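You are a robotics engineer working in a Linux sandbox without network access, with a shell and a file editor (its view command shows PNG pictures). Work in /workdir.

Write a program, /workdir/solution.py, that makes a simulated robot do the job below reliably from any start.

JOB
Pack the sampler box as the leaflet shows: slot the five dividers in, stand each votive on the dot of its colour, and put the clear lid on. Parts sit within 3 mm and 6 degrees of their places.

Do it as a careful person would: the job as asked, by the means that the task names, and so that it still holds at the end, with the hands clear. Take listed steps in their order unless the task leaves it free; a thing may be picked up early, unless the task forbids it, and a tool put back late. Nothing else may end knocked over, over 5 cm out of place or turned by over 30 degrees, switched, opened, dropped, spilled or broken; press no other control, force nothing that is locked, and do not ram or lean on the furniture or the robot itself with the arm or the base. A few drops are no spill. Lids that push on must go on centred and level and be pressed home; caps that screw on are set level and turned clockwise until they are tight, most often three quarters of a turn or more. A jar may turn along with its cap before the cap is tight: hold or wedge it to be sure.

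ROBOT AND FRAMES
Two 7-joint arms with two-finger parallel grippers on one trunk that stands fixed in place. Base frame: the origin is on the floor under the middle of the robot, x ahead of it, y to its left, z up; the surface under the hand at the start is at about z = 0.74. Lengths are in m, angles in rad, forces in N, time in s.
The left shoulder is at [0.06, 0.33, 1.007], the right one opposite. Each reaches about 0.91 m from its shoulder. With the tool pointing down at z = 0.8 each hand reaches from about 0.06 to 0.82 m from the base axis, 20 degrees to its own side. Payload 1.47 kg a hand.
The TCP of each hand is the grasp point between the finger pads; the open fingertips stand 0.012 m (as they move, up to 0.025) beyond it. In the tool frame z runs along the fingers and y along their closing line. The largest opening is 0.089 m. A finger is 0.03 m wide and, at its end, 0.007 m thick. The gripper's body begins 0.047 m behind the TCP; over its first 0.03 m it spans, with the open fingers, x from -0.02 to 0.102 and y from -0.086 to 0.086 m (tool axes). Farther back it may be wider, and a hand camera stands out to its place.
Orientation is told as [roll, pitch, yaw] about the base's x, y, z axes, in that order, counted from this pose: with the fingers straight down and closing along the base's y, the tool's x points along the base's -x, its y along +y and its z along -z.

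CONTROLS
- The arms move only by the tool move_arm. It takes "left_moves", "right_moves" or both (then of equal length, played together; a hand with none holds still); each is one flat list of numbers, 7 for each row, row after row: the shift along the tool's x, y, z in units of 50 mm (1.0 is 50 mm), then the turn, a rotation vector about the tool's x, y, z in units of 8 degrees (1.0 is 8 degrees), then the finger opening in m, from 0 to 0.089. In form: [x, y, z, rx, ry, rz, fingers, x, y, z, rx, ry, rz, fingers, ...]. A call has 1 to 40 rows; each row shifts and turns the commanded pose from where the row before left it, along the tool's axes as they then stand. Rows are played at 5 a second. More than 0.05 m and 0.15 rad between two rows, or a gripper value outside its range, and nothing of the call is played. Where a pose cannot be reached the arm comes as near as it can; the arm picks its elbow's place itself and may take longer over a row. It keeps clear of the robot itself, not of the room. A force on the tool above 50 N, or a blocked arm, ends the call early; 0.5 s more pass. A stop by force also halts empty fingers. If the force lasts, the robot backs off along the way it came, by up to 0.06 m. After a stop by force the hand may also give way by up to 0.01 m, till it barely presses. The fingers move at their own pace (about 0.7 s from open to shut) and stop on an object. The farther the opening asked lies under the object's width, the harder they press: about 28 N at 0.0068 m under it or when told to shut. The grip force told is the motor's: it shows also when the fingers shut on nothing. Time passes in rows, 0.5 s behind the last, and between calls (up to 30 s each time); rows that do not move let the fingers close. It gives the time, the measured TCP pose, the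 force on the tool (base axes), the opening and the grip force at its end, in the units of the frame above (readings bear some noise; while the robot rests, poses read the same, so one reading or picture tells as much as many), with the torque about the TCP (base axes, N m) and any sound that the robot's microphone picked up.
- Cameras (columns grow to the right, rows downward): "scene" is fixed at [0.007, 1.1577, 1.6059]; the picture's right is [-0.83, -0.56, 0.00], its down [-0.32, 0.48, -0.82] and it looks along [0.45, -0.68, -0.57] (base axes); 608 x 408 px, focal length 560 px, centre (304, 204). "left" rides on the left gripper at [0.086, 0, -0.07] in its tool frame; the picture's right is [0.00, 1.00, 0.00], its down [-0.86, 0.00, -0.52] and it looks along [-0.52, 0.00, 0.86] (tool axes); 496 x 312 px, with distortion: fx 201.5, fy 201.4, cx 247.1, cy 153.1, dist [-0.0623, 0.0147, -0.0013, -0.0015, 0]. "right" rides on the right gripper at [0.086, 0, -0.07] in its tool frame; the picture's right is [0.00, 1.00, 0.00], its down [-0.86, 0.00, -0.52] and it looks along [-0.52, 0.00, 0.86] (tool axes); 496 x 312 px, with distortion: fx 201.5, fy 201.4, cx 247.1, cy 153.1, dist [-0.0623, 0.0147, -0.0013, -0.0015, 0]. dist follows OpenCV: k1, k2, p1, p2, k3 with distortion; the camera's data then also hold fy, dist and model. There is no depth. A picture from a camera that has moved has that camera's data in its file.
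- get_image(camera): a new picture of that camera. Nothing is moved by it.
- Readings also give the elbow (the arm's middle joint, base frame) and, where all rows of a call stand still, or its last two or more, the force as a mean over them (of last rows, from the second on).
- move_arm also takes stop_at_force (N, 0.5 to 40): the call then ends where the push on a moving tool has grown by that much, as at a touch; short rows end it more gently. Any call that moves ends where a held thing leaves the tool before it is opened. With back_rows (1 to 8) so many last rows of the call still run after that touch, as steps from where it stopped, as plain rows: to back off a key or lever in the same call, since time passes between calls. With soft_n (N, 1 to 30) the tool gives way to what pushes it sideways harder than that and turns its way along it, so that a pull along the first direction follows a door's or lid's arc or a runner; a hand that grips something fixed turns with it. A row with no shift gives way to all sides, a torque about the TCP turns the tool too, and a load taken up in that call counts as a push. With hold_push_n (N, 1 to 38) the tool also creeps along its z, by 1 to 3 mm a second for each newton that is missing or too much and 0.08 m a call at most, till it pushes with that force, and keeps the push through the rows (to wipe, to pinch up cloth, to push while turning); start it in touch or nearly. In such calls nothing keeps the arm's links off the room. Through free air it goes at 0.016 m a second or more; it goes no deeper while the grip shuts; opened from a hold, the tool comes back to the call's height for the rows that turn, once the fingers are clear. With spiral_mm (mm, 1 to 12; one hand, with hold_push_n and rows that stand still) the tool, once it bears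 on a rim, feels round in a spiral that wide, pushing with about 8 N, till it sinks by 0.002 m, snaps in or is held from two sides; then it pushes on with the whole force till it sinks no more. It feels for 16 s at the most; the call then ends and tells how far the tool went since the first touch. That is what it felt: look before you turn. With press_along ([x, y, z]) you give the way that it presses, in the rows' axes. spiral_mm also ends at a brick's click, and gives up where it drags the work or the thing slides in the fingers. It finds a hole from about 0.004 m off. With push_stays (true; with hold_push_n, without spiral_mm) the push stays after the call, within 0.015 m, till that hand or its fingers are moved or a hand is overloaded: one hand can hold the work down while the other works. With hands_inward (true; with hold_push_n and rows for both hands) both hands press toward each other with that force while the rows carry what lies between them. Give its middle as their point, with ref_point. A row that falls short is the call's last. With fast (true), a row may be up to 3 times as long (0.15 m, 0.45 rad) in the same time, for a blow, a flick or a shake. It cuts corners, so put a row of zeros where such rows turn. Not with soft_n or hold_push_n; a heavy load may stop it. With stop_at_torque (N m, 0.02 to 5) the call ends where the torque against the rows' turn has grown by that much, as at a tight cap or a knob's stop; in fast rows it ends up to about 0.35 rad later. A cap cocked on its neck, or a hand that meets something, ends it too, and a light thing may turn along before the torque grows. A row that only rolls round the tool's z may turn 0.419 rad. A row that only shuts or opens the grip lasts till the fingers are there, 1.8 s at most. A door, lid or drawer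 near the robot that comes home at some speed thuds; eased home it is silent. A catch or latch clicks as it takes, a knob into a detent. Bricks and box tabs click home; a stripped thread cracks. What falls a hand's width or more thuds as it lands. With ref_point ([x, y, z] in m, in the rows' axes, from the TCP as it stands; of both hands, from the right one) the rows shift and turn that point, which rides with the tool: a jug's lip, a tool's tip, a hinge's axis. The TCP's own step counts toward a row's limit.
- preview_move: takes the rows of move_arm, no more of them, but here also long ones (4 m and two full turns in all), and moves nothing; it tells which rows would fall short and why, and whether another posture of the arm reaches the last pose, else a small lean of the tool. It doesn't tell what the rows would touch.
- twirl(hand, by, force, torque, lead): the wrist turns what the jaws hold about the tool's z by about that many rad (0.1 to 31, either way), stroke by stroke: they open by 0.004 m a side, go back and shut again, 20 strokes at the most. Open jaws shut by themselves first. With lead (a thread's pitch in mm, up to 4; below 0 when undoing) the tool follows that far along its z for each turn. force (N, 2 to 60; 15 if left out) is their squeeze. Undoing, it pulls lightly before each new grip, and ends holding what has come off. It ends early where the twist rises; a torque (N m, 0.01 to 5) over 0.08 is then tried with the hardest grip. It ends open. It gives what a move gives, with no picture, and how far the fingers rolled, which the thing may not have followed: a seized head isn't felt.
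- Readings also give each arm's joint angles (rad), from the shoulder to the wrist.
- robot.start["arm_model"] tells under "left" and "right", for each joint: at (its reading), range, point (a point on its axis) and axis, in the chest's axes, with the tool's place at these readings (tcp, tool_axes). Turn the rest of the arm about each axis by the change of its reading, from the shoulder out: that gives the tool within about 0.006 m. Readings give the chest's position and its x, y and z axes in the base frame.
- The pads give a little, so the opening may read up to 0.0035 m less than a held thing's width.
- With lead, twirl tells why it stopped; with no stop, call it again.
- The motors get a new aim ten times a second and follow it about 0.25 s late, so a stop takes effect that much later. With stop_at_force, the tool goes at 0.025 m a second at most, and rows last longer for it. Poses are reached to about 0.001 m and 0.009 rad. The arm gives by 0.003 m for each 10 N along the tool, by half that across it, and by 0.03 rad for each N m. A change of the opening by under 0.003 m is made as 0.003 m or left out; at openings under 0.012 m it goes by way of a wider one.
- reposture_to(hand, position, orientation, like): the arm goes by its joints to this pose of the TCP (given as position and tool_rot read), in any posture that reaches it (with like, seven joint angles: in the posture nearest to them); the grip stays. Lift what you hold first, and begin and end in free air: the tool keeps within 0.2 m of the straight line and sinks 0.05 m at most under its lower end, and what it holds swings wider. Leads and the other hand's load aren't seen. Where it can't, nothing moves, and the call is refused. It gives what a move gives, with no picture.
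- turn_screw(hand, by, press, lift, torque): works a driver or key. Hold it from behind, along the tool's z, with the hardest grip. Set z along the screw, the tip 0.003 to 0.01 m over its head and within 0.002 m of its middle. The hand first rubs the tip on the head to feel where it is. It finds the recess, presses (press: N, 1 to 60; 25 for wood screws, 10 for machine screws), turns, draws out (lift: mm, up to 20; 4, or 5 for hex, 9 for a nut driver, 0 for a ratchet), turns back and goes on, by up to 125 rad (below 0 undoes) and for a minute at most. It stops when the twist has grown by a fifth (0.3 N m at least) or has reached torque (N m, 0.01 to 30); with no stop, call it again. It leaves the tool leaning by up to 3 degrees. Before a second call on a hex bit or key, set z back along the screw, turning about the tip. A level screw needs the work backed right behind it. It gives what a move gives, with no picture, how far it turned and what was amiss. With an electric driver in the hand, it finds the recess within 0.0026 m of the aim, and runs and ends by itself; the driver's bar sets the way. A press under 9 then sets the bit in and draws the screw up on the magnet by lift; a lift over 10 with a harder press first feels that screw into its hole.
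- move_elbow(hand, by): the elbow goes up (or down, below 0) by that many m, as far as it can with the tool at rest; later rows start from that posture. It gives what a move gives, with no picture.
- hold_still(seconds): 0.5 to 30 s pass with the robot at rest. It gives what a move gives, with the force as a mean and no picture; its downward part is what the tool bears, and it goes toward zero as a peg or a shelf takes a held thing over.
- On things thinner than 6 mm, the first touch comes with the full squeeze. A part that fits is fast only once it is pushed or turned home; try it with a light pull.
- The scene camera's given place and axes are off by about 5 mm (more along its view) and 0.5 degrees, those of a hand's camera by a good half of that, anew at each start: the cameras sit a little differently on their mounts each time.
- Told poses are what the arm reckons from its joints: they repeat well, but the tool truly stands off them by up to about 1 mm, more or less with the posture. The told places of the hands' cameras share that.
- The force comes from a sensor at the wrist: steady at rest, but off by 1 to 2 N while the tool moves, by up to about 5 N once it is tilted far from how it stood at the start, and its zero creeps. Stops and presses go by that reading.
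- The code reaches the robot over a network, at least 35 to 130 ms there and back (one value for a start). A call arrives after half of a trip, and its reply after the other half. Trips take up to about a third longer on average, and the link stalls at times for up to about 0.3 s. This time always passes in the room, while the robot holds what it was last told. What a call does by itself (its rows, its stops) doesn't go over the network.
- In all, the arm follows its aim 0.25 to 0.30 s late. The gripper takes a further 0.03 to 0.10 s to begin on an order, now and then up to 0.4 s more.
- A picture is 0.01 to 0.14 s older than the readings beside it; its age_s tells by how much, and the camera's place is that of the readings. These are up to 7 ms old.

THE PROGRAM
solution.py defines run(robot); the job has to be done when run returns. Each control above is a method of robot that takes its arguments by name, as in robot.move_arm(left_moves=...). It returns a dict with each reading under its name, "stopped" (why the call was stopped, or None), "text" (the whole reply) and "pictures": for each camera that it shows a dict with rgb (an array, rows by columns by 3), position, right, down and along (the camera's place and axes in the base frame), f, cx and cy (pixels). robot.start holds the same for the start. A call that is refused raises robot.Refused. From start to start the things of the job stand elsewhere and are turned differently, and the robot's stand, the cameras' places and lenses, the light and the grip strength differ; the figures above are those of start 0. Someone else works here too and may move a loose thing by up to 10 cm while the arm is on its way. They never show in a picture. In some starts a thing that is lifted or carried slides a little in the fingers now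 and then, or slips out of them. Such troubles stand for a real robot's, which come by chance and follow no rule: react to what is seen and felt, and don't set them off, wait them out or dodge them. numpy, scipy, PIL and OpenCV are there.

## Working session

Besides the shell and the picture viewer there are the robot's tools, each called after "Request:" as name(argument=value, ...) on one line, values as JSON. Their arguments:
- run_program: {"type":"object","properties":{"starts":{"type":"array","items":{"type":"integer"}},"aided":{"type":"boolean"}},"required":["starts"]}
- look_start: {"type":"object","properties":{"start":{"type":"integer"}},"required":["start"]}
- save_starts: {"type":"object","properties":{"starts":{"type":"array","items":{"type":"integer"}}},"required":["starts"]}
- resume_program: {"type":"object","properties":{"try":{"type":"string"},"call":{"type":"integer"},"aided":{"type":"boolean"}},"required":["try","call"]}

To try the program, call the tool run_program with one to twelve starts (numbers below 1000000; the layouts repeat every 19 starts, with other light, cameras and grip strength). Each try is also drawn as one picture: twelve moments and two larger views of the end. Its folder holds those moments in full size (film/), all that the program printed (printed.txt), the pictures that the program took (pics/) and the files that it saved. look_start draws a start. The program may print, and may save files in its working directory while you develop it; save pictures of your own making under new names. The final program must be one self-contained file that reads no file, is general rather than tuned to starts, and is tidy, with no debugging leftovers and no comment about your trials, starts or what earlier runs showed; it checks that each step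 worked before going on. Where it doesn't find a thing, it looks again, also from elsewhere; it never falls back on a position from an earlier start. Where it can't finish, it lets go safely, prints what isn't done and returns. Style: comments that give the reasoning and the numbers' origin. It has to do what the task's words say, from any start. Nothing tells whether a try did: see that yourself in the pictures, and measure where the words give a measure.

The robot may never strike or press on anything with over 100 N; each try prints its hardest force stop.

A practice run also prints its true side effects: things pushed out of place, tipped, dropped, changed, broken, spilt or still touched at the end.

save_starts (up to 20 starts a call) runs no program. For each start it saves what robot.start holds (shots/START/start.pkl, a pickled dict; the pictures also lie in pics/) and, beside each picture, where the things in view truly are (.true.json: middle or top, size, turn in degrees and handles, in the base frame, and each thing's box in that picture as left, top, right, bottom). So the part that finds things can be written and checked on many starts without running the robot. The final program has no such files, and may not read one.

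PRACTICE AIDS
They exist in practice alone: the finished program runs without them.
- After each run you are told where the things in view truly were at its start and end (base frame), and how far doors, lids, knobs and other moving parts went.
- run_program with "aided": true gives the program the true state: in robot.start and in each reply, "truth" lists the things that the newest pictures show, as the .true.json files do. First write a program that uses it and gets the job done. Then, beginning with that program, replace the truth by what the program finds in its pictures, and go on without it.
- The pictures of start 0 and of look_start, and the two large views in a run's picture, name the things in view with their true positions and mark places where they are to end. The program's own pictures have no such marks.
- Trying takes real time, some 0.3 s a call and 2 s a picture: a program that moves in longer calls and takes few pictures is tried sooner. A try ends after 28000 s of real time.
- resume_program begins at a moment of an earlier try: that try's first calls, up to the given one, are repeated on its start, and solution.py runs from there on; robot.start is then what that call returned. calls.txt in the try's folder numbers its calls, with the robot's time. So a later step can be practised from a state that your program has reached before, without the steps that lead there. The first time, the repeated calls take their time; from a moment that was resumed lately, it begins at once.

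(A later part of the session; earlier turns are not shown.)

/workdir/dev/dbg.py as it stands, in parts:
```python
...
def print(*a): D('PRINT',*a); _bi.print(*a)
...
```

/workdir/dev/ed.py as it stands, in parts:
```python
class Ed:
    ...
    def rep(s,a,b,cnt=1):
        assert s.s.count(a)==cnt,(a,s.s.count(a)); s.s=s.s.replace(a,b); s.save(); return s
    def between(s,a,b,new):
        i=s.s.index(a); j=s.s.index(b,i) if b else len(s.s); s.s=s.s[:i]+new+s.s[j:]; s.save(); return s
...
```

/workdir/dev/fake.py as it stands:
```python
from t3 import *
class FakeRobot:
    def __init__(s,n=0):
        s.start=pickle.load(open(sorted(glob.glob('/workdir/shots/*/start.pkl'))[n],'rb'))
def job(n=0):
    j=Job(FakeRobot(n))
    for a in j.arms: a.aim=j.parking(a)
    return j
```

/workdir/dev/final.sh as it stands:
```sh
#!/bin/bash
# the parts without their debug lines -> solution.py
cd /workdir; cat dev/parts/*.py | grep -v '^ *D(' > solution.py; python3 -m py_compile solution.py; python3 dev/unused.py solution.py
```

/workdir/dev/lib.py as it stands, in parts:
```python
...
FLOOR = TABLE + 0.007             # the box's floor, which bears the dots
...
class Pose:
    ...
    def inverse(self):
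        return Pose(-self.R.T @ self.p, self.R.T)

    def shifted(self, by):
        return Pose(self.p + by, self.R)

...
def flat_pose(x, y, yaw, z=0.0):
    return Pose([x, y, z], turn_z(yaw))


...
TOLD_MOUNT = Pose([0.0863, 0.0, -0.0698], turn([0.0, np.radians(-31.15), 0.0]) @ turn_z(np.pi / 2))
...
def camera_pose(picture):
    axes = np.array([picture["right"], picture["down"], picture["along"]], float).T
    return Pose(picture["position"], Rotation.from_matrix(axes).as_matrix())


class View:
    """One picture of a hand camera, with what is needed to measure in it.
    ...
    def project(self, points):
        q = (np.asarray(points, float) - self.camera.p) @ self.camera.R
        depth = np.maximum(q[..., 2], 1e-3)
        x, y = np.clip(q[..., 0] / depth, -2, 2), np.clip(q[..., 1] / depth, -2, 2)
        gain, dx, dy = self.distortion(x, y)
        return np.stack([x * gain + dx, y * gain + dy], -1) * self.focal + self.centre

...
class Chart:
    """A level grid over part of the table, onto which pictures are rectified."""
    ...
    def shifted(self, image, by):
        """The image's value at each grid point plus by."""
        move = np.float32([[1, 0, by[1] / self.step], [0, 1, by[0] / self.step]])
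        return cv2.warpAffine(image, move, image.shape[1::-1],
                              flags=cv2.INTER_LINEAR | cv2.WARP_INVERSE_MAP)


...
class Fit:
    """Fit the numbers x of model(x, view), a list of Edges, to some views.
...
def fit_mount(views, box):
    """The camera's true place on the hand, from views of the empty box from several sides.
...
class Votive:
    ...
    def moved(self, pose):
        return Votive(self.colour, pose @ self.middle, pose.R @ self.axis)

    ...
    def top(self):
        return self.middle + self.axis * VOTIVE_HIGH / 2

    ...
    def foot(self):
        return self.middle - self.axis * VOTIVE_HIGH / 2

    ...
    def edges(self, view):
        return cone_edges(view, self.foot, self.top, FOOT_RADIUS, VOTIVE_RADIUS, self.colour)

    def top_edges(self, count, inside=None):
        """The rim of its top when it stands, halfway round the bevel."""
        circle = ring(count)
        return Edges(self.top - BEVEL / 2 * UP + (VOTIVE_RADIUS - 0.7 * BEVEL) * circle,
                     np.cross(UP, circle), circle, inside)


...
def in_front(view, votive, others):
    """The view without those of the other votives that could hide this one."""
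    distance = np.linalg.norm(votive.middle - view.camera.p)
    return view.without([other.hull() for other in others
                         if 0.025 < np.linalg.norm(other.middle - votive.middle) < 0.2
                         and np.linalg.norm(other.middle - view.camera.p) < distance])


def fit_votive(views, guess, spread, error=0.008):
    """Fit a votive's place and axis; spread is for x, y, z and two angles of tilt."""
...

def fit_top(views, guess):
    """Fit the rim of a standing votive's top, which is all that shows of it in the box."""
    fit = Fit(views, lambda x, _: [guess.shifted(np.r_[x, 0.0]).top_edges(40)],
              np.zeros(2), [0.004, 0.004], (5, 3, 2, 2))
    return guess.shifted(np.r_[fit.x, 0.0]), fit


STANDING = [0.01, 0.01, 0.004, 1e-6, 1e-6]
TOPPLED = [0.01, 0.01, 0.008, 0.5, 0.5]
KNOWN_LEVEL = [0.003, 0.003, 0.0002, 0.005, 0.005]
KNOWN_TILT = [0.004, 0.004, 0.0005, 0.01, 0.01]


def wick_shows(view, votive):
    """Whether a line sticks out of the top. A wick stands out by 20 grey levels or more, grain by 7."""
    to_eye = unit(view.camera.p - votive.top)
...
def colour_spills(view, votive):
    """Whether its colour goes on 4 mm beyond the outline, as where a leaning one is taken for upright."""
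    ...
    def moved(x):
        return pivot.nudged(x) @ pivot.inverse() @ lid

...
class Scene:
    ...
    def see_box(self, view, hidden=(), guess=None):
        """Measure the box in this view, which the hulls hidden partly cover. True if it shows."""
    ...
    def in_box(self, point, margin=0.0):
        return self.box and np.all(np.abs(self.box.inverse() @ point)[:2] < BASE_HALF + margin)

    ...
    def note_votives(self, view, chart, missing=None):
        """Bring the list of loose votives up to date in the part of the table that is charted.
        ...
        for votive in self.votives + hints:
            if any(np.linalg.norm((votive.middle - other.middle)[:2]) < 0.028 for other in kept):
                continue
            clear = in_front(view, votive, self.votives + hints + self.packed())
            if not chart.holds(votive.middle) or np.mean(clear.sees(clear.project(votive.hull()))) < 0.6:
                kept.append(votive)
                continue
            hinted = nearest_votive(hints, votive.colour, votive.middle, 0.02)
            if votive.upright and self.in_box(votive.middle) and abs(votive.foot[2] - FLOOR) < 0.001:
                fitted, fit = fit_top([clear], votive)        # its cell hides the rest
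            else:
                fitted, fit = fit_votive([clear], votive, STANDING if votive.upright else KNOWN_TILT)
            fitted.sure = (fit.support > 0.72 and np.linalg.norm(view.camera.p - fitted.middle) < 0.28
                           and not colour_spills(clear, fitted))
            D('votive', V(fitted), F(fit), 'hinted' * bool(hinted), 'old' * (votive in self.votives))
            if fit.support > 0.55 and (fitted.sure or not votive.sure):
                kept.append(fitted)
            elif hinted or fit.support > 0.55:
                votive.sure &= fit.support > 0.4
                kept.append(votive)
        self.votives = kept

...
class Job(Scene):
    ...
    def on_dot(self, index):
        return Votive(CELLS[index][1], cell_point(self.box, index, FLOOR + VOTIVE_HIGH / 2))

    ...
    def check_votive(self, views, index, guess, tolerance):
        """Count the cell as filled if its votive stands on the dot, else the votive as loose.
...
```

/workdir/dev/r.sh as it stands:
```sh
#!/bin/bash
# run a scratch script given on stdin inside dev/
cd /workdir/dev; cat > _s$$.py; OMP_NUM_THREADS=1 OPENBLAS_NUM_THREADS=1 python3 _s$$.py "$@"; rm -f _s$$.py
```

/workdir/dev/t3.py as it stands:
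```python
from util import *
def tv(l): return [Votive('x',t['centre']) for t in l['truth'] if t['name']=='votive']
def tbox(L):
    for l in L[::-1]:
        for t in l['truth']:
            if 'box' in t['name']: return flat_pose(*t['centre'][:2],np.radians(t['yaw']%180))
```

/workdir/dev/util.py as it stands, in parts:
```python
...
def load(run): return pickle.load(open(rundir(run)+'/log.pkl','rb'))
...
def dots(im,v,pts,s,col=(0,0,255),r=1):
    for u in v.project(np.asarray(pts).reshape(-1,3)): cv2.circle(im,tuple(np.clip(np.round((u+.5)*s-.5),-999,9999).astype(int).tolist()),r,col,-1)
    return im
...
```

```bash
cd /workdir/dev; sed -n '/^class View/,/^class Chart/p' parts/20_view.py; sed -n '/^class Edges/,$p' parts/20_view.py
```

```text
class View:
    """One picture of a hand camera, with what is needed to measure in it.

    tint is the camera's colour cast, or None to measure it in this picture; haze is the
    share of white that the clear lid adds to what is seen through it.
    """

    def __init__(self, picture, tool, mount, opening, tint, haze=0.0):
        self.rgb = np.asarray(picture["rgb"], np.float32)
        self.tool, self.camera = tool, tool @ mount
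        self.focal = np.array([picture["f"], picture.get("fy", picture["f"])])
        self.centre = np.array([picture["cx"], picture["cy"]])
        self.dist = np.array(picture.get("dist", np.zeros(5)), float)
        self.size = np.array(self.rgb.shape[1::-1])
        self.clear = np.ones(self.rgb.shape[:2], np.float32)
        self.clear[-22:] = 0          # the gripper's housing shows along the lower edge
        self.clear = self.without([tool @ block_corners(*block) for block in finger_blocks(opening)]).clear
        self.tint = self.table_tint() if tint is None else tint
        balanced = cv2.GaussianBlur(self.rgb, (0, 0), 0.8) / np.float32(self.tint * 255)
        self.balanced = np.maximum(balanced - np.float32(haze), 0.01) / np.float32(1 - haze)
        hue, self.saturation, self.value = cv2.split(
            cv2.cvtColor(self.balanced, cv2.COLOR_RGB2HSV))
        self.hue = (hue + 40) % 360 - 40
        # Where a thing's colour is known, deep shade and glare may take much of it away.
        self.masks, self.lax_masks = self.colour_masks(1.0), self.colour_masks(0.6)

    def table_tint(self):
        """The colour of the bare grey table nearest to the robot; of its lighter half, as shade is bluer."""
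        pixels = self.project(Chart([0.27, -0.35], [0.9, 0.5], 0.01).points(TABLE)).reshape(-1, 2)
        grey = np.percentile(self.sample(self.rgb, pixels[self.sees(pixels)][:400]), 75, axis=0)
        return grey / grey.mean()

    def without(self, hulls):
        """This view with the convex things with these corner points masked out."""
        hidden = np.zeros(self.clear.shape, np.uint8)
        for corners in hulls:
            if np.min((corners - self.camera.p) @ self.camera.R[:, 2]) > 0.005:
                outline = cv2.convexHull(np.round(self.project(corners)).astype(np.int32))
                cv2.fillConvexPoly(hidden, outline, 1)
        view = copy.copy(self)
        view.clear = self.clear * (1 - cv2.dilate(hidden, np.ones((5, 5), np.uint8)))
        return view

    def colour_masks(self, strictness):
        hue, saturation, value = self.hue, self.saturation, self.value / strictness ** 2
        masks = {name: (hue > low) & (hue < high) & (saturation > least * strictness) & (value > 0.2)
                 for name, (low, high, least) in PAINTS.items()}
        # White wax takes on some tan from the boards, so this mask is wide and holds
        # the table as well: white things are told by their edges and their brightness.
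        masks["white"] = (saturation < 0.24) & (value > 0.4)
        least = self.balanced.min(2)
        around = cv2.medianBlur(np.uint8(np.clip(least[::4, ::4], 0, 1) * 255), 31) / np.float32(255)
        masks["bright"] = masks["white"] & (least > 1.12 * cv2.resize(around, least.shape[::-1]))
        masks["brown"] = (hue > 6) & (hue < 31) & (saturation > 0.2)
        masks["brass"] = (hue > 33) & (hue < 60) & (saturation > 0.56)
        return {name: mask.astype(np.float32) for name, mask in masks.items()}

    def distortion(self, x, y):
        k1, k2, p1, p2, k3 = self.dist
        r2 = x * x + y * y
        return (1 + r2 * (k1 + r2 * (k2 + r2 * k3)),
                2 * p1 * x * y + p2 * (r2 + 2 * x * x), p1 * (r2 + 2 * y * y) + 2 * p2 * x * y)

    def project(self, points):
        q = (np.asarray(points, float) - self.camera.p) @ self.camera.R
        depth = np.maximum(q[..., 2], 1e-3)
        x, y = np.clip(q[..., 0] / depth, -2, 2), np.clip(q[..., 1] / depth, -2, 2)
        gain, dx, dy = self.distortion(x, y)
        return np.stack([x * gain + dx, y * gain + dy], -1) * self.focal + self.centre

    def rays(self, pixels):
        seen = (np.asarray(pixels, float) - self.centre) / self.focal
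        x, y = seen[..., 0], seen[..., 1]
        for _ in range(8):
            gain, dx, dy = self.distortion(x, y)
            x, y = (seen[..., 0] - dx) / gain, (seen[..., 1] - dy) / gain
        return unit(np.stack([x, y, np.ones_like(x)], -1) @ self.camera.R.T)

    def on_level(self, pixels, z):
        rays = self.rays(pixels)
        return self.camera.p + rays * ((z - self.camera.p[2]) / np.minimum(rays[..., 2:], -1e-3))

    def sample(self, image, pixels, how=cv2.INTER_LINEAR):
        """The image at these pixels (an array of any shape); 0 outside of it."""
        pixels = np.asarray(pixels, np.float32)
        flat = pixels.reshape(-1, pixels.shape[-2], 2)
        values = cv2.remap(image, flat, None, how, borderMode=cv2.BORDER_CONSTANT)
        return values.reshape(pixels.shape[:-1] + image.shape[2:])

    def sees(self, pixels):
        inside = np.all((pixels > 3) & (pixels < self.size - 4), axis=-1)
        return inside & (self.sample(self.clear, pixels) > 0.99)


class Chart:
class Edges:
    """Points on a model's edges, the edges' directions, and a way out of the thing.

    inside names the mask that must hold just within the edge; with brighter, the
    inside must be the lighter side; shown leaves out points that are hidden. A faint
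    edge is straight, brighter, and shows only in the mean of many points.
    """

    def __init__(self, points, along, outward, inside=None, brighter=False, shown=True, faint=False):
        self.points = np.asarray(points, float)
        self.along = np.broadcast_to(along, self.points.shape)
        self.outward = np.broadcast_to(outward, self.points.shape)
        self.inside, self.brighter, self.shown, self.faint = inside, brighter or faint, shown, faint


def find_edges(view, edges, reach):
    """Search across each model point, up to reach pixels, for the strongest edge.

    Gives the pixels found, the normals, which points are in view and which were found.
    """
    pixels = view.project(edges.points)
    normal = unit(view.project(edges.points + 1e-4 * edges.along) - pixels)[:, ::-1] * [1, -1]
    outward = view.project(edges.points + 1e-4 * edges.outward) - pixels
    normal *= np.where(np.sum(normal * outward, 1) < 0, -1, 1)[:, None]
    step, pad = 0.25, 8
    offsets = np.arange(-round(reach / step) - pad, round(reach / step) + pad + 1) * step
    across = pixels[:, None] + offsets[:, None] * normal[:, None]
    slope = ndimage.gaussian_filter1d(view.sample(view.rgb, across, cv2.INTER_CUBIC),
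                                      0.7 / step, axis=1, order=1) / step
    # Blue tells white card from tan wood best.
    strength = -1.5 * slope[..., 2] if edges.brighter else np.linalg.norm(slope, axis=2)
    # Picture grain gives slopes of up to 3 grey levels a pixel.
    least, most = (1.2, 4) if edges.faint else (4, 40)
    if edges.faint:
        strength = ndimage.uniform_filter1d(np.clip(strength, -12, 12), 11, axis=0)
    peak = (strength >= np.roll(strength, 1, 1)) & (strength > np.roll(strength, -1, 1))
    peak &= np.abs(offsets) <= reach
    if edges.inside:
        within = view.sample(view.lax_masks[edges.inside], across - 2.5 * normal[:, None])
        peak &= within > 0.4
    # Of two edges the nearer wins, unless the other is much the stronger.
    merit = np.where(peak, np.minimum(strength, most) / (1 + (offsets / reach) ** 2), 0)
    best = np.clip(merit.argmax(1), 1, len(offsets) - 2)
    before, top, after = (strength[np.arange(len(best)), best + k] for k in (-1, 0, 1))
    fine = np.clip(0.5 * (before - after) / np.minimum(before - 2 * top + after, -1e-6), -1, 1)
    found = pixels + (offsets[best] + fine * step)[:, None] * normal
    in_view = view.sees(pixels) & edges.shown
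    return found, normal, in_view, in_view & (merit.max(1) > 0) & (top > least) & view.sees(found)


def rectangle_edges(pose, half, count, **kind):
    """The sides of a rectangle round the pose's origin, in its xy plane."""
    edges = []
    for axis, sign in itertools.product((0, 1), (-1, 1)):
        out, along = sign * np.eye(3)[axis], np.eye(3)[1 - axis]
        middle, span = out * half[axis], along * (half[1 - axis] - 0.004)
        edges.append(Edges(pose @ line_points(middle - span, middle + span, count),
                           pose.R @ along, pose.R @ out, **kind))
    return edges


def cone_edges(view, foot, top, foot_radius, top_radius, inside=None):
    """A blunt cone's outline: two tangents, and of each end's rim the arc that joins them."""
    middle, axis, height = (foot + top) / 2, unit(top - foot), np.linalg.norm(top - foot)
    to_eye = view.camera.p - middle
    axes = axes_along(axis, to_eye)
    radius_at_eye = line_between(foot_radius, top_radius, 0.5 + to_eye @ axis / height)
    touch = np.clip(radius_at_eye / (to_eye @ axes[:, 0]), -1, 1)   # cosine of the tangents' place
    circle = ring(28)
    outward = circle @ axes.T
    edges = []
    for end, centre, radius in ((-1, foot, foot_radius), (1, top, top_radius)):
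        face_shows = end * (to_eye @ axis) > height / 2
        points = centre - end * BEVEL * axis + (radius - BEVEL * (end > 0)) * outward
        edges.append(Edges(points, np.cross(axis, outward), unit(points - middle), inside,
                           shown=circle[:, 0] <= touch if face_shows else circle[:, 0] > touch))
    for side in (-1, 1):
        out = axes @ [touch, side * np.sqrt(1 - touch ** 2), 0]
        edges.append(Edges(line_points(foot + foot_radius * out, top + top_radius * out, 8),
                           axis, out, inside, shown=abs(touch) < 0.6))
    return edges


class Fit:
    """Fit the numbers x of model(x, view), a list of Edges, to some views.

    spread tells how far each number may lie from its first guess. Afterwards support
    is the share of the visible model points that lie on an edge, and count their number.
    """

    def __init__(self, views, model, guess, spread, reaches=(6, 4, 2.5, 2)):
        guess, spread = np.array(guess, float), np.array(spread, float)
        self.x = guess.copy()
        for reach in reaches:
            matches = [[np.concatenate(part) for part in
                        zip(*(find_edges(view, edges, reach) for edges in model(self.x, view)))]
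                       for view in views]

            def misfit(x):
                parts = []
                for view, (found, normal, _, good) in zip(views, matches):
                    points = np.concatenate([edges.points for edges in model(x, view)])
                    parts.append(np.sum((view.project(points) - found) * normal, 1)[good])
                return np.concatenate(parts)

            error = misfit(self.x)
            slopes = np.stack([(misfit(self.x + step) - error) / 1e-5
                               for step in 1e-5 * np.eye(len(guess))], 1)
            change = np.zeros(len(guess))
            for width in np.geomspace(reach, 0.2 * reach, 6):
                # Cauchy weights; an edge is good to about a third of a pixel.
                weight = 9 / (1 + ((error + slopes @ change) / width) ** 2) ** 2
                normal_matrix = slopes.T @ (slopes * weight[:, None]) + np.diag(spread ** -2)
                change = np.linalg.solve(normal_matrix, (guess - self.x) / spread ** 2
                                         - slopes.T @ (weight * error))
            self.x = self.x + change
        self.count = int(np.sum(np.abs(misfit(self.x)) < 0.8))
        self.support = self.count / max(sum(match[2].sum() for match in matches), 1)
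```

```bash
cd /workdir/dev; cat > rp.py <<'E'
from fake import *
import lib
def picview(d,n,w=0.089,tint=None,mount=None):
    f=glob.glob(f'{d}/pics/{n:03d}_[lr]*.json')[0]
    p=json.load(open(f)); p['rgb']=cv2.imread(f[:-5]+'.png')[...,::-1].copy()
    return View(p,camera_pose(p)@TOLD_MOUNT.inverse(),mount or TOLD_MOUNT,w,tint)
def setup(d):
    ns=[int(f.split('/')[-1][:3]) for f in sorted(glob.glob(d+'/pics/*_left.json'))][1:6]
    vs=[picview(d,ns[0])]; vs+=[picview(d,n,tint=vs[0].tint) for n in ns[1:]]
    guess=next(filter(None,map(search_box,vs[:0:-1])))
    mount,box,fit=fit_mount(vs[1:],guess); print('mount',P(box),F(fit))
    return mount,box,vs[0].tint
E
./r.sh <<'E'
from rp import *
d='/workdir/runs/053_start558'
mount,box,tint=setup(d)
pickle.dump((mount,box,tint),open('/workdir/v/m558.pkl','wb'))
j=job(); j.box=flat_pose(0.586,0.033,np.radians(4),0); j.slotted=set(range(5))
j.filled={i:j.on_dot(i).moved(j.box.inverse()) for i in range(3)}
ims=[];vs={}
for n,w in ((264,.046),(267,.089),(269,.089),(271,.089),(273,.046),(303,.089),(305,.089),(307,.089),(310,.046)):
    v=picview(d,n,w,tint,mount); vs[n]=v
    j.votives=[j.on_dot(3)]; ok=j.see_box(v)
    g=j.on_dot(3); vo,fit=fit_top([v],g)
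    print(n,ok,P(j.box),F(fit),np.round((vo.middle-g.middle)*1e3,1),'spills',colour_spills(v,vo))
    im=bgr(v,5); dots(im,v,vo.top_edges(40).points,5,(0,255,0),1)
    c=((v.project(g.top[None])[0]+.5)*5).astype(int); ims.append(np.clip(im[c[1]-190:c[1]+190,c[0]-190:c[0]+190].astype(float)*1.6,0,255).astype(np.uint8))
for ns in ((267,269,271),(269,271),(303,305,307)):
    vo,fit=fit_top([vs[n] for n in ns],g); print(ns,F(fit),np.round((vo.middle-g.middle)*1e3,1))
cv2.imwrite('/workdir/v/t558.png',np.vstack([np.hstack(ims[:4]),np.hstack(ims[4:8])]))
E
```

```text
mount (584.5 34.2 0.0 | 0.00 0.00 4.09) sup 0.99 n 1423
264 True (585.9 33.6 0.0 | 0.00 0.00 4.14) sup 0.50 n 20 [-0.5  0.2  0. ] spills False
267 True (586.1 33.6 0.0 | 0.00 0.00 4.21) sup 0.50 n 20 [-0.5 -0.8  0. ] spills False
269 True (585.8 33.7 0.0 | 0.00 0.00 4.16) sup 0.75 n 30 [-0.2 -0.4  0. ] spills False
271 True (586.1 33.6 0.0 | 0.00 0.00 4.15) sup 0.45 n 18 [-0.7 -0.2  0. ] spills False
273 True (585.6 33.5 0.0 | 0.00 0.00 4.14) sup 0.50 n 20 [-0.4  0.   0. ] spills False
303 True (586.0 33.4 0.0 | 0.00 0.00 4.22) sup 0.55 n 22 [-0.4 -0.8  0. ] spills False
305 True (585.7 33.9 0.0 | 0.00 0.00 4.13) sup 0.68 n 27 [-0.2 -0.5  0. ] spills False
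307 True (585.7 33.7 0.0 | 0.00 0.00 4.18) sup 0.55 n 22 [-0.6 -0.4  0. ] spills False
310 True (586.0 33.6 0.0 | 0.00 0.00 4.15) sup 0.47 n 19 [-0.5 -0.1  0. ] spills False
(267, 269, 271) sup 0.58 n 70 [-0.4 -0.4  0. ]
(269, 271) sup 0.64 n 51 [-0.5 -0.3  0. ]
(303, 305, 307) sup 0.60 n 72 [-0.4 -0.4  0. ]
```

View /workdir/v/t558.png

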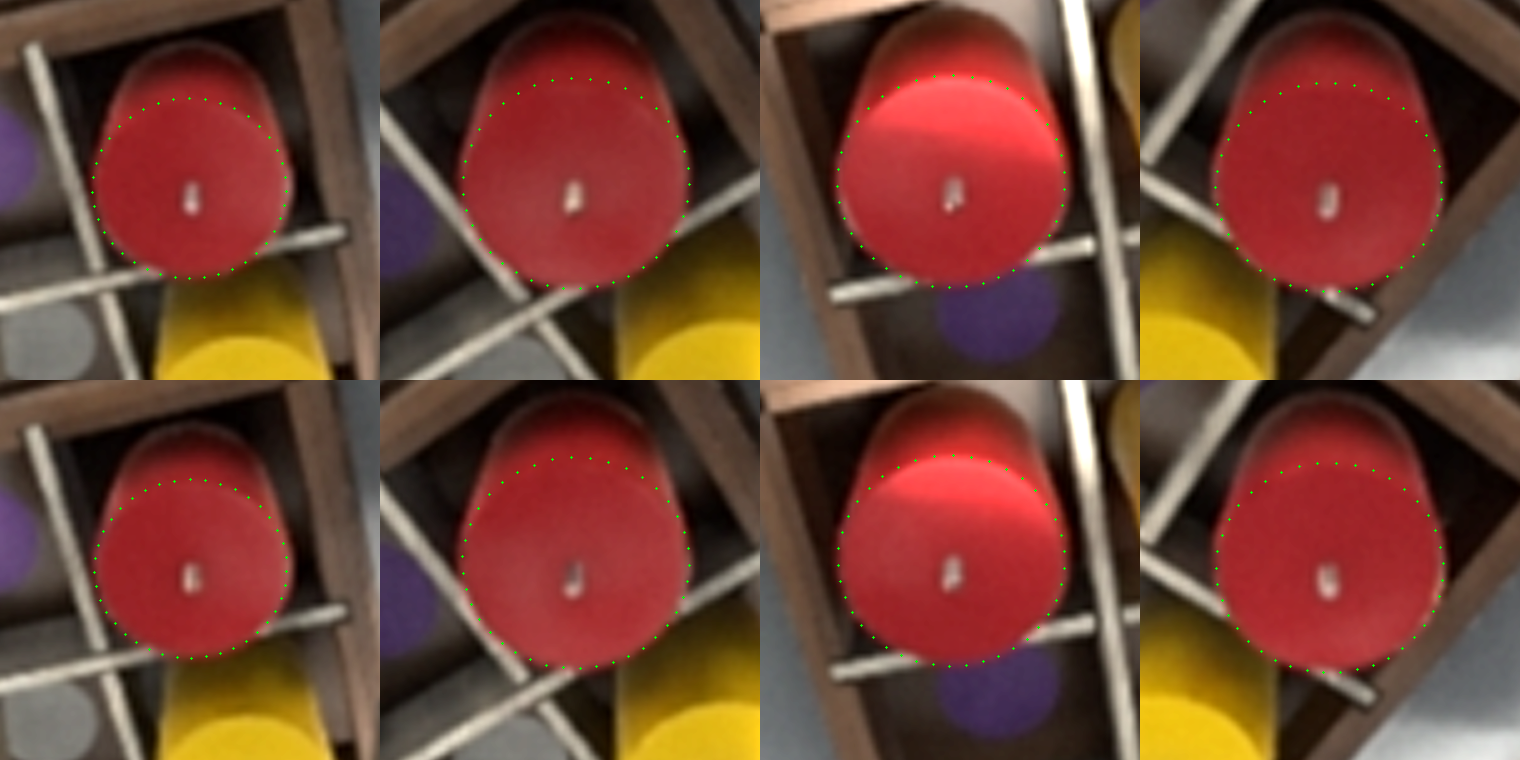

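```bash
cd /workdir/dev; grep -n "BEVEL =" -A0 parts/*.py; grep -n "BEVEL" parts/10_head.py; cat > ev.py <<'E'
from rp import *
def far(views,vo,n=40):
    def model(_,view):
        e=vo.top_edges(n,vo.colour)
        e.shown=(view.camera.p-e.points)@np.eye(3)[:, :2]
        e.shown=np.sum((view.camera.p-e.points)*e.outward,1)<0
        return [e]
    return Fit(views,model,[0.0],[1e-6],(2,))
def far2(views,vo): return Fit(views,lambda _,view:vo.edges(view)[1:2],[0.0],[1e-6],(2,))
d='/workdir/runs/053_start558'
mount,box,tint=pickle.load(open('/workdir/v/m558.pkl','rb'))
j=job(); j.box=flat_pose(0.586,0.033,np.radians(4),0); j.slotted=set(range(5))
j.filled={i:j.on_dot(i).moved(j.box.inverse()) for i in range(3)}
for n,w in ((264,.046),(267,.089),(269,.089),(271,.089),(273,.046),(303,.089),(305,.089),(307,.089),(310,.046)):
    v=picview(d,n,w,tint,mount)
    j.votives=[j.on_dot(3)]; ok=j.see_box(v); out=[]
    for i in range(12):
        g=j.on_dot(i); c=in_front(v,g,[j.on_dot(k) for k in range(4)]); vo,fit=fit_top([c],g)
        a,b=far([c],vo),far2([c],vo)
        out.append('%2d/%2d(%2d)/%2d'%(min(99,fit.support*100),min(99,a.support*100),a.count,min(99,b.support*100)))
    print(n,' '.join(out[:4]),'|',' '.join(out[4:]))
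E
OMP_NUM_THREADS=1 python3 ev.py
```

```text
parts/10_head.py:46:FOOT_RADIUS, BEVEL = 0.018, 0.0007         # a votive tapers, and its rims are eased
46:FOOT_RADIUS, BEVEL = 0.018, 0.0007         # a votive tapers, and its rims are eased
264 96/94(16)/91 85/83(15)/92 82/90(20)/93 50/56(13)/70 | 25/ 0( 0)/ 0 28/11( 2)/ 7 35/42( 3)/40 29/ 0( 0)/ 0 33/ 0( 0)/ 0  0/ 0( 0)/ 0 41/ 0( 0)/ 0 45/ 0( 0)/ 0
267 94/99( 9)/83 92/95(20)/99 77/77(17)/80 50/82(19)/82 | 17/ 0( 0)/ 0 40/18( 4)/20 27/45(10)/40 32/ 0( 0)/ 0 20/ 0( 0)/ 0 35/ 0( 0)/ 0 27/ 0( 0)/ 0 28/ 0( 0)/ 0
269 92/99(21)/93 82/81(18)/86 90/86(20)/76 75/78(18)/70 | 20/ 0( 0)/ 0 25/18( 4)/ 0 40/27( 6)/20 20/ 0( 0)/ 0 37/ 0( 0)/ 0 45/ 0( 0)/ 0 33/ 0( 0)/ 0 32/ 0( 0)/ 0
271 99/99( 7)/99 91/99(18)/85 80/90(20)/80 45/79(19)/64 | 52/ 0( 0)/ 0 37/16( 3)/ 0 30/18( 4)/20 25/ 0( 0)/ 0 42/ 0( 0)/ 0 35/ 0( 0)/ 0 35/ 0( 0)/ 0 27/ 0( 0)/ 0
273 96/94(16)/91 84/82(14)/91 85/95(21)/99 50/56(13)/64 | 30/ 0( 0)/ 0 43/29( 5)/16 23/28( 2)/20 33/ 0( 0)/ 0 41/ 0( 0)/ 0  0/ 0( 0)/ 0 35/ 0( 0)/ 0 42/ 0( 0)/ 0
303 94/99( 9)/83 90/90(19)/99 82/86(19)/66 55/83(20)/76 | 22/ 0( 0)/ 0 27/28( 6)/20 27/42( 9)/46 22/ 0( 0)/ 0 22/ 0( 0)/ 0 27/ 0( 0)/ 0 32/ 0( 0)/ 0 15/ 0( 0)/ 0
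305 87/99(22)/86 87/90(20)/93 85/78(18)/88 67/73(17)/76 | 15/ 0( 0)/ 0 22/ 4( 1)/ 0 42/40( 9)/13 17/ 0( 0)/ 0 35/ 0( 0)/ 0 45/ 0( 0)/ 0 31/ 0( 0)/ 0 32/ 0( 0)/ 0
307 99/99( 6)/99 91/99(18)/92 82/90(20)/73 55/87(21)/70 | 40/ 0( 0)/ 0 42/23( 5)/13 35/13( 3)/20 30/ 0( 0)/ 0 30/ 0( 0)/ 0 32/ 0( 0)/ 0 32/ 0( 0)/ 0 25/ 0( 0)/ 0
310 96/94(16)/91 84/82(14)/84 80/86(19)/99 47/60(14)/70 | 22/ 0( 0)/ 0 28/12( 2)/16 25/14( 1)/20 28/ 0( 0)/ 0 54/ 0( 0)/ 0  0/ 0( 0)/ 0 35/ 0( 0)/ 0 42/ 0( 0)/ 0
```

```bash
cd /workdir/dev; cp -r parts parts_v3; python3 - <<'E'
from ed import Ed
Ed('40_votive.py').between("def fit_top(views, guess):","STANDING = ",'''def fit_top(views, guess):
    """Fit the rim of a standing votive's top, which is all that shows of it in the box.

    In the hand's shadow the top looks just like the side. Then only the far half of the
    rim shows, so that half may bear the fit out alone if the votive's colour lies within it.
    """
    fit = Fit(views, lambda x, _: [guess.shifted(np.r_[x, 0.0]).top_edges(40)],
              np.zeros(2), [0.004, 0.004], (5, 3, 2, 2))
    votive = guess.shifted(np.r_[fit.x, 0.0])
    far_half = Fit(views, lambda _, view: votive.edges(view)[1:2], [0.0], [1.0], (2,))
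    enough = far_half.count > 7           # of about 15 points in one picture
    return votive, far_half if enough and far_half.support > fit.support else fit


''')
Ed('60_scene.py').between("            if votive.upright and self.in_box(votive.middle) and abs(votive.foot[2] - FLOOR) < 0.001:","            D('votive', V(fitted)",'''            if votive.upright and self.in_box(votive.middle) and abs(votive.foot[2] - FLOOR) < 0.001:
                fitted, fit = fit_top([clear], votive)        # its cell hides the rest
                least = 0.6       # an empty cell's edges support up to half of a rim
            else:
                fitted, fit = fit_votive([clear], votive, STANDING if votive.upright else KNOWN_TILT)
                least = 0.72
            fitted.sure = (fit.support > least and np.linalg.norm(view.camera.p - fitted.middle) < 0.28
                           and not colour_spills(clear, fitted))
''')
E
./final.sh; cat parts/*.py > lib.py; diff ../dev/final_v3.py ../solution.py; awk 'length>110' ../solution.py | wc -l
./r.sh <<'E'
from rp import *
import time
d='/workdir/runs/053_start558'
mount,box,tint=pickle.load(open('/workdir/v/m558.pkl','rb'))
j=job(); j.box=flat_pose(0.586,0.033,np.radians(4),0); j.slotted=set(range(5))
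lib.D=lambda *a:print('   ',*a) if a[0] in('check','votive') and 'red' in str(a) else None
vs={}
for n,w in ((264,.046),(267,.089),(269,.089),(271,.089),(273,.046),(310,.046)):
    j.filled={i:j.on_dot(i).moved(j.box.inverse()) for i in range(3)}
    v=vs[n]=picview(d,n,w,tint,mount); j.votives=[j.on_dot(3)]; j.see_box(v); print(n)
    c=j.on_dot(3).middle
    j.note_votives(v,Chart(c-0.14,c+0.14,0.0025)); j.votives=[]
    j.check_votive([v],3,j.on_dot(3),0.0018); print('    filled',sorted(j.filled), 'empty cells',[round(fit_top([v],j.on_dot(i))[1].support,2) for i in range(4,12)])
j.check_votive([vs[269],vs[271]],3,j.on_dot(3),0.0023)
E
```

```text
801c801,805
<     """Fit the rim of a standing votive's top, which is all that shows of it in the box."""
---
>     """Fit the rim of a standing votive's top, which is all that shows of it in the box.
> 
>     In the hand's shadow the top looks just like the side. Then only the far half of the
>     rim shows, so that half may bear the fit out alone if the votive's colour lies within it.
>     """
804c808,811
<     return guess.shifted(np.r_[fit.x, 0.0]), fit
---
>     votive = guess.shifted(np.r_[fit.x, 0.0])
>     far_half = Fit(views, lambda _, view: votive.edges(view)[1:2], [0.0], [1.0], (2,))
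>     enough = far_half.count > 7           # of about 15 points in one picture
>     return votive, far_half if enough and far_half.support > fit.support else fit
1586a1594
>                 least = 0.6       # an empty cell's edges support up to half of a rim
1589c1597,1598
<             fitted.sure = (fit.support > 0.72 and np.linalg.norm(view.camera.p - fitted.middle) < 0.28
---
>                 least = 0.72
>             fitted.sure = (fit.support > least and np.linalg.norm(view.camera.p - fitted.middle) < 0.28
0
264
    votive red(667.0 -12.4 772.0 | 0.00 0.00 1.00)! sup 0.71 n 12  old
    check 3 red(77.6 -51.8 772.0 | 0.00 0.00 1.00) sup 0.71 n 12 off 0.5
    filled [0, 1, 2, 3] empty cells [np.float64(0.25), np.float64(0.28), np.float64(0.35), np.float64(0.29), np.float64(0.33), 0.0, np.float64(0.41), np.float64(0.45)]
267
    votive red(667.2 -13.3 772.0 | 0.00 0.00 1.00)! sup 0.82 n 14  old
    check 3 red(77.4 -52.8 772.0 | 0.00 0.00 1.00) sup 0.82 n 14 off 1.0
    filled [0, 1, 2, 3] empty cells [np.float64(0.18), np.float64(0.4), np.float64(0.28), np.float64(0.32), np.float64(0.2), np.float64(0.35), np.float64(0.28), np.float64(0.28)]
269
    votive red(667.1 -12.9 772.0 | 0.00 0.00 1.00)! sup 0.72 n 29  old
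    check 3 red(77.7 -52.4 772.0 | 0.00 0.00 1.00) sup 0.75 n 30 off 0.5
    filled [0, 1, 2, 3] empty cells [np.float64(0.2), np.float64(0.25), np.float64(0.4), np.float64(0.2), np.float64(0.38), np.float64(0.46), np.float64(0.33), np.float64(0.32)]
271
    votive red(667.0 -12.9 772.0 | 0.00 0.00 1.00)! sup 0.65 n 11  old
    check 3 red(77.3 -52.2 772.0 | 0.00 0.00 1.00) sup 0.65 n 11 off 0.7
    filled [0, 1, 2, 3] empty cells [np.float64(0.52), np.float64(0.38), np.float64(0.3), np.float64(0.25), np.float64(0.42), np.float64(0.35), np.float64(0.35), np.float64(0.28)]
273
    votive red(666.8 -12.7 772.0 | 0.00 0.00 1.00)! sup 0.65 n 11  old
    check 3 red(77.6 -51.9 772.0 | 0.00 0.00 1.00) sup 0.65 n 11 off 0.4
    filled [0, 1, 2, 3] empty cells [np.float64(0.3), np.float64(0.44), np.float64(0.24), np.float64(0.33), np.float64(0.41), 0.0, np.float64(0.35), np.float64(0.42)]
310
    votive red(667.0 -12.7 772.0 | 0.00 0.00 1.00)! sup 0.71 n 12  old
    check 3 red(77.5 -52.1 772.0 | 0.00 0.00 1.00) sup 0.71 n 12 off 0.5
    filled [0, 1, 2, 3] empty cells [np.float64(0.22), np.float64(0.26), np.float64(0.31), np.float64(0.31), np.float64(0.5), 0.0, np.float64(0.32), np.float64(0.42)]
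    check 3 red(77.5 -52.2 772.0 | 0.00 0.00 1.00) sup 0.65 n 22 off 0.6
```

```bash
cd /workdir/runs/053_start549; ls pics/*.png | head -50 | xargs -n1 basename | tr '\n' ' '; python3 - <<'E'
import json,glob,cv2,numpy as np
fs=sorted(glob.glob('pics/*_right.png'))[6:30]
ims=[]
for f in fs:
    im=cv2.imread(f); cv2.putText(im,f[5:8],(5,20),0,0.6,(0,0,255),2); ims.append(im)
cv2.imwrite('/workdir/v/f549.png',np.vstack([np.hstack(ims[i:i+4]) for i in range(0,24,4)]))
E
cd /workdir; python3 - <<'E'
import glob,cv2,numpy as np
ims=[]
for d in sorted(glob.glob('runs/052_start*'))+sorted(glob.glob('runs/053_start*')):
    f=sorted(glob.glob(d+'/pics/*_[lr]*.png'))[-1]
    im=cv2.imread(f)[0:260,70:430].copy(); cv2.putText(im,d[5:],(5,20),0,0.6,(0,0,255),2); ims.append(im)
while len(ims)%5: ims.append(ims[0]*0)
cv2.imwrite('v/ends.png',np.vstack([np.hstack(ims[i:i+5]) for i in range(0,len(ims),5)]))
E
```

```text
000_left.png 000_right.png 000_scene.png 005_left.png 012_left.png 014_left.png 018_left.png 021_left.png 024_left.png 026_left.png 029_left.png 035_right.png 037_right.png 040_right.png 042_right.png 045_right.png 048_right.png 051_right.png 053_right.png 056_right.png 063_right.png 066_right.png 068_right.png 070_right.png 072_right.png 074_right.png 083_right.png 085_right.png 087_right.png 094_right.png 096_right.png 104_right.png 106_right.png 117_right.png 119_right.png 122_right.png 124_right.png 131_right.png 133_right.png 135_right.png 138_right.png 140_right.png 150_right.png 153_right.png 155_right.png 157_right.png 164_right.png 166_right.png 172_right.png 174_right.png 
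```

View /workdir/v/f549.png

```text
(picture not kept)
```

View /workdir/v/ends.png

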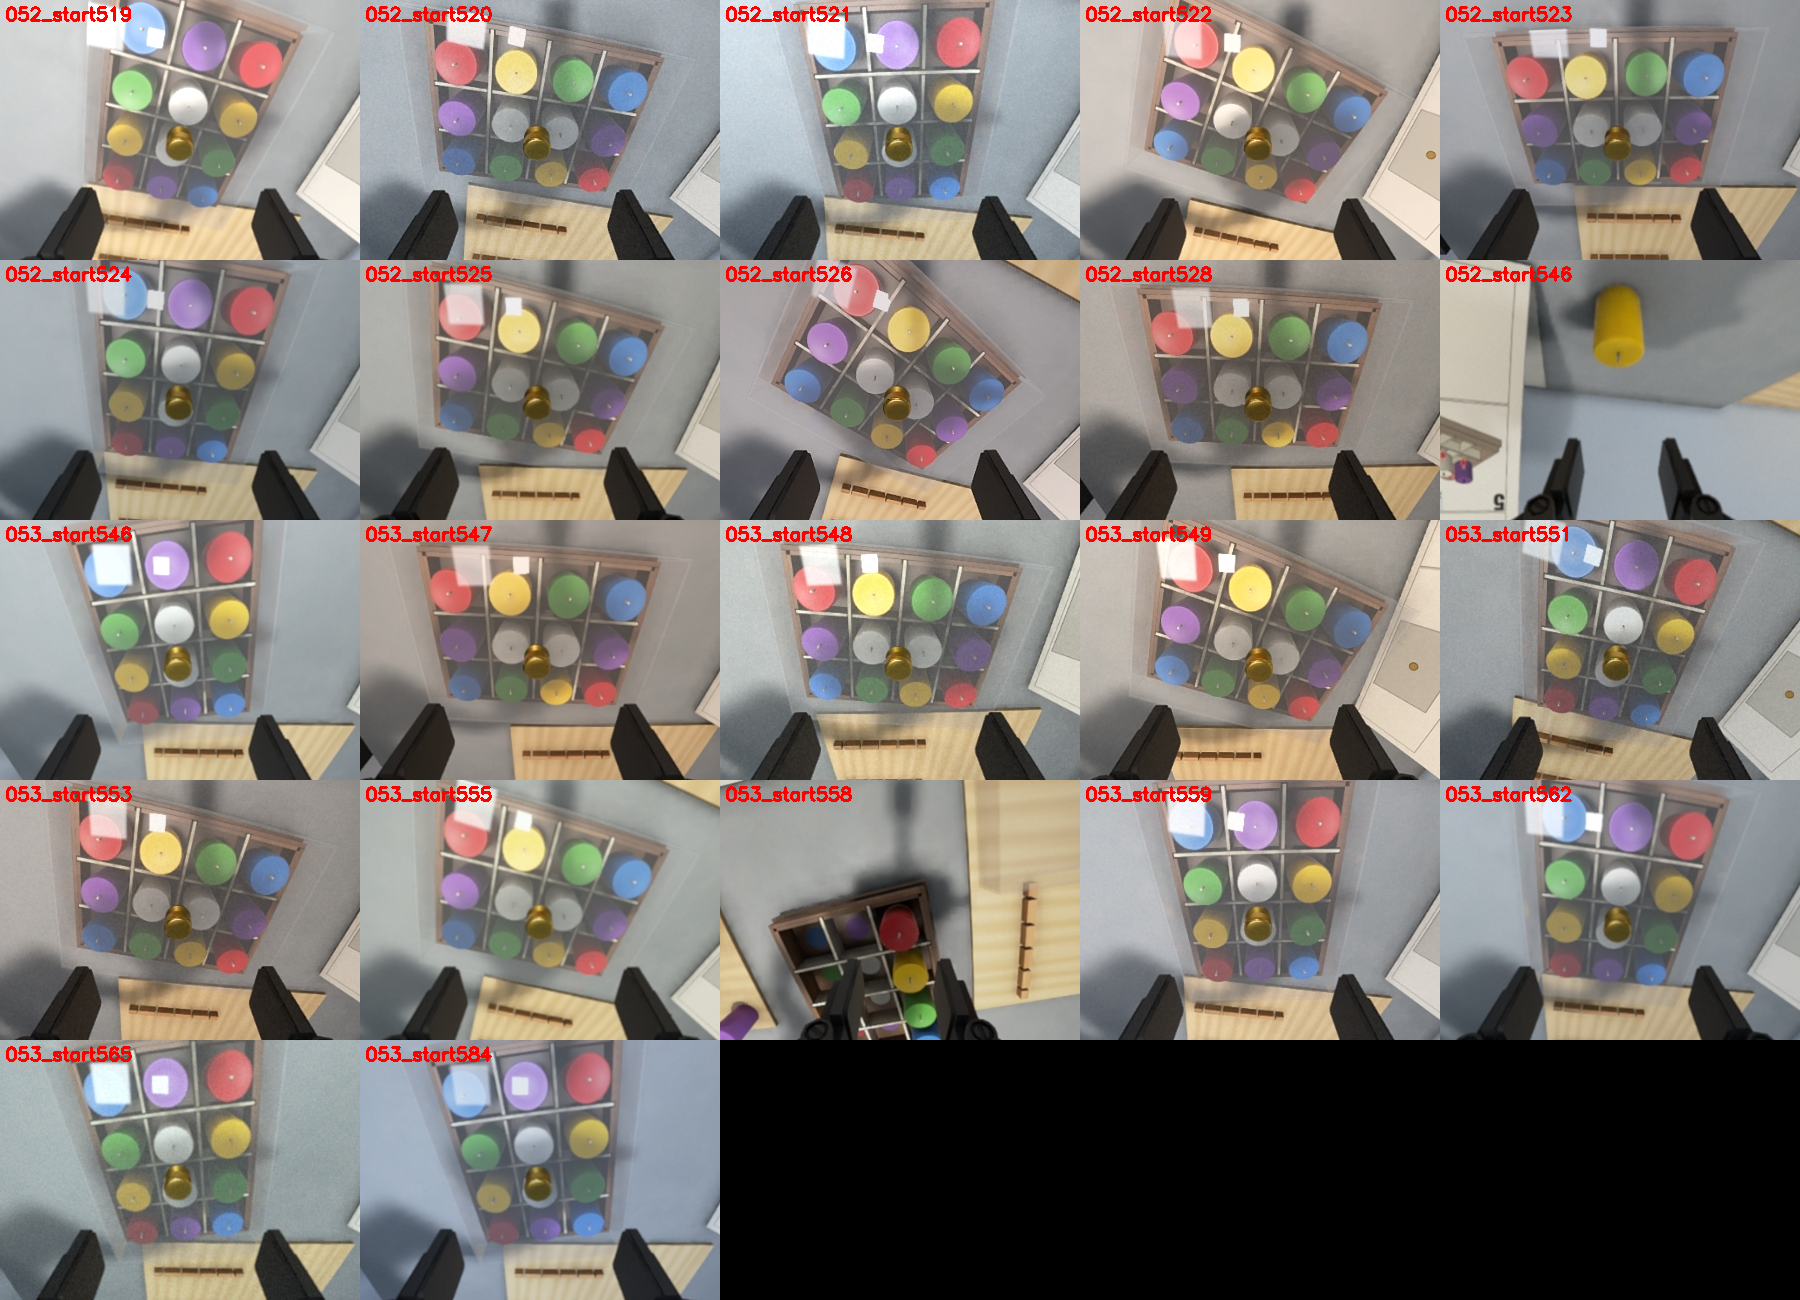

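```bash
cd /workdir/dev; python3 - <<'E'
from ed import Ed
Ed('60_scene.py').rep("# an empty cell's edges support up to half of a rim","# an empty cell's edges support about half of a rim at most")
E
./final.sh; cp ../solution.py final_v4.py; md5sum ../solution.py; awk 'length>110' ../solution.py | wc -l
```

```text
c71e869f2b34b9d330dc495d0a186957  ../solution.py
0
```

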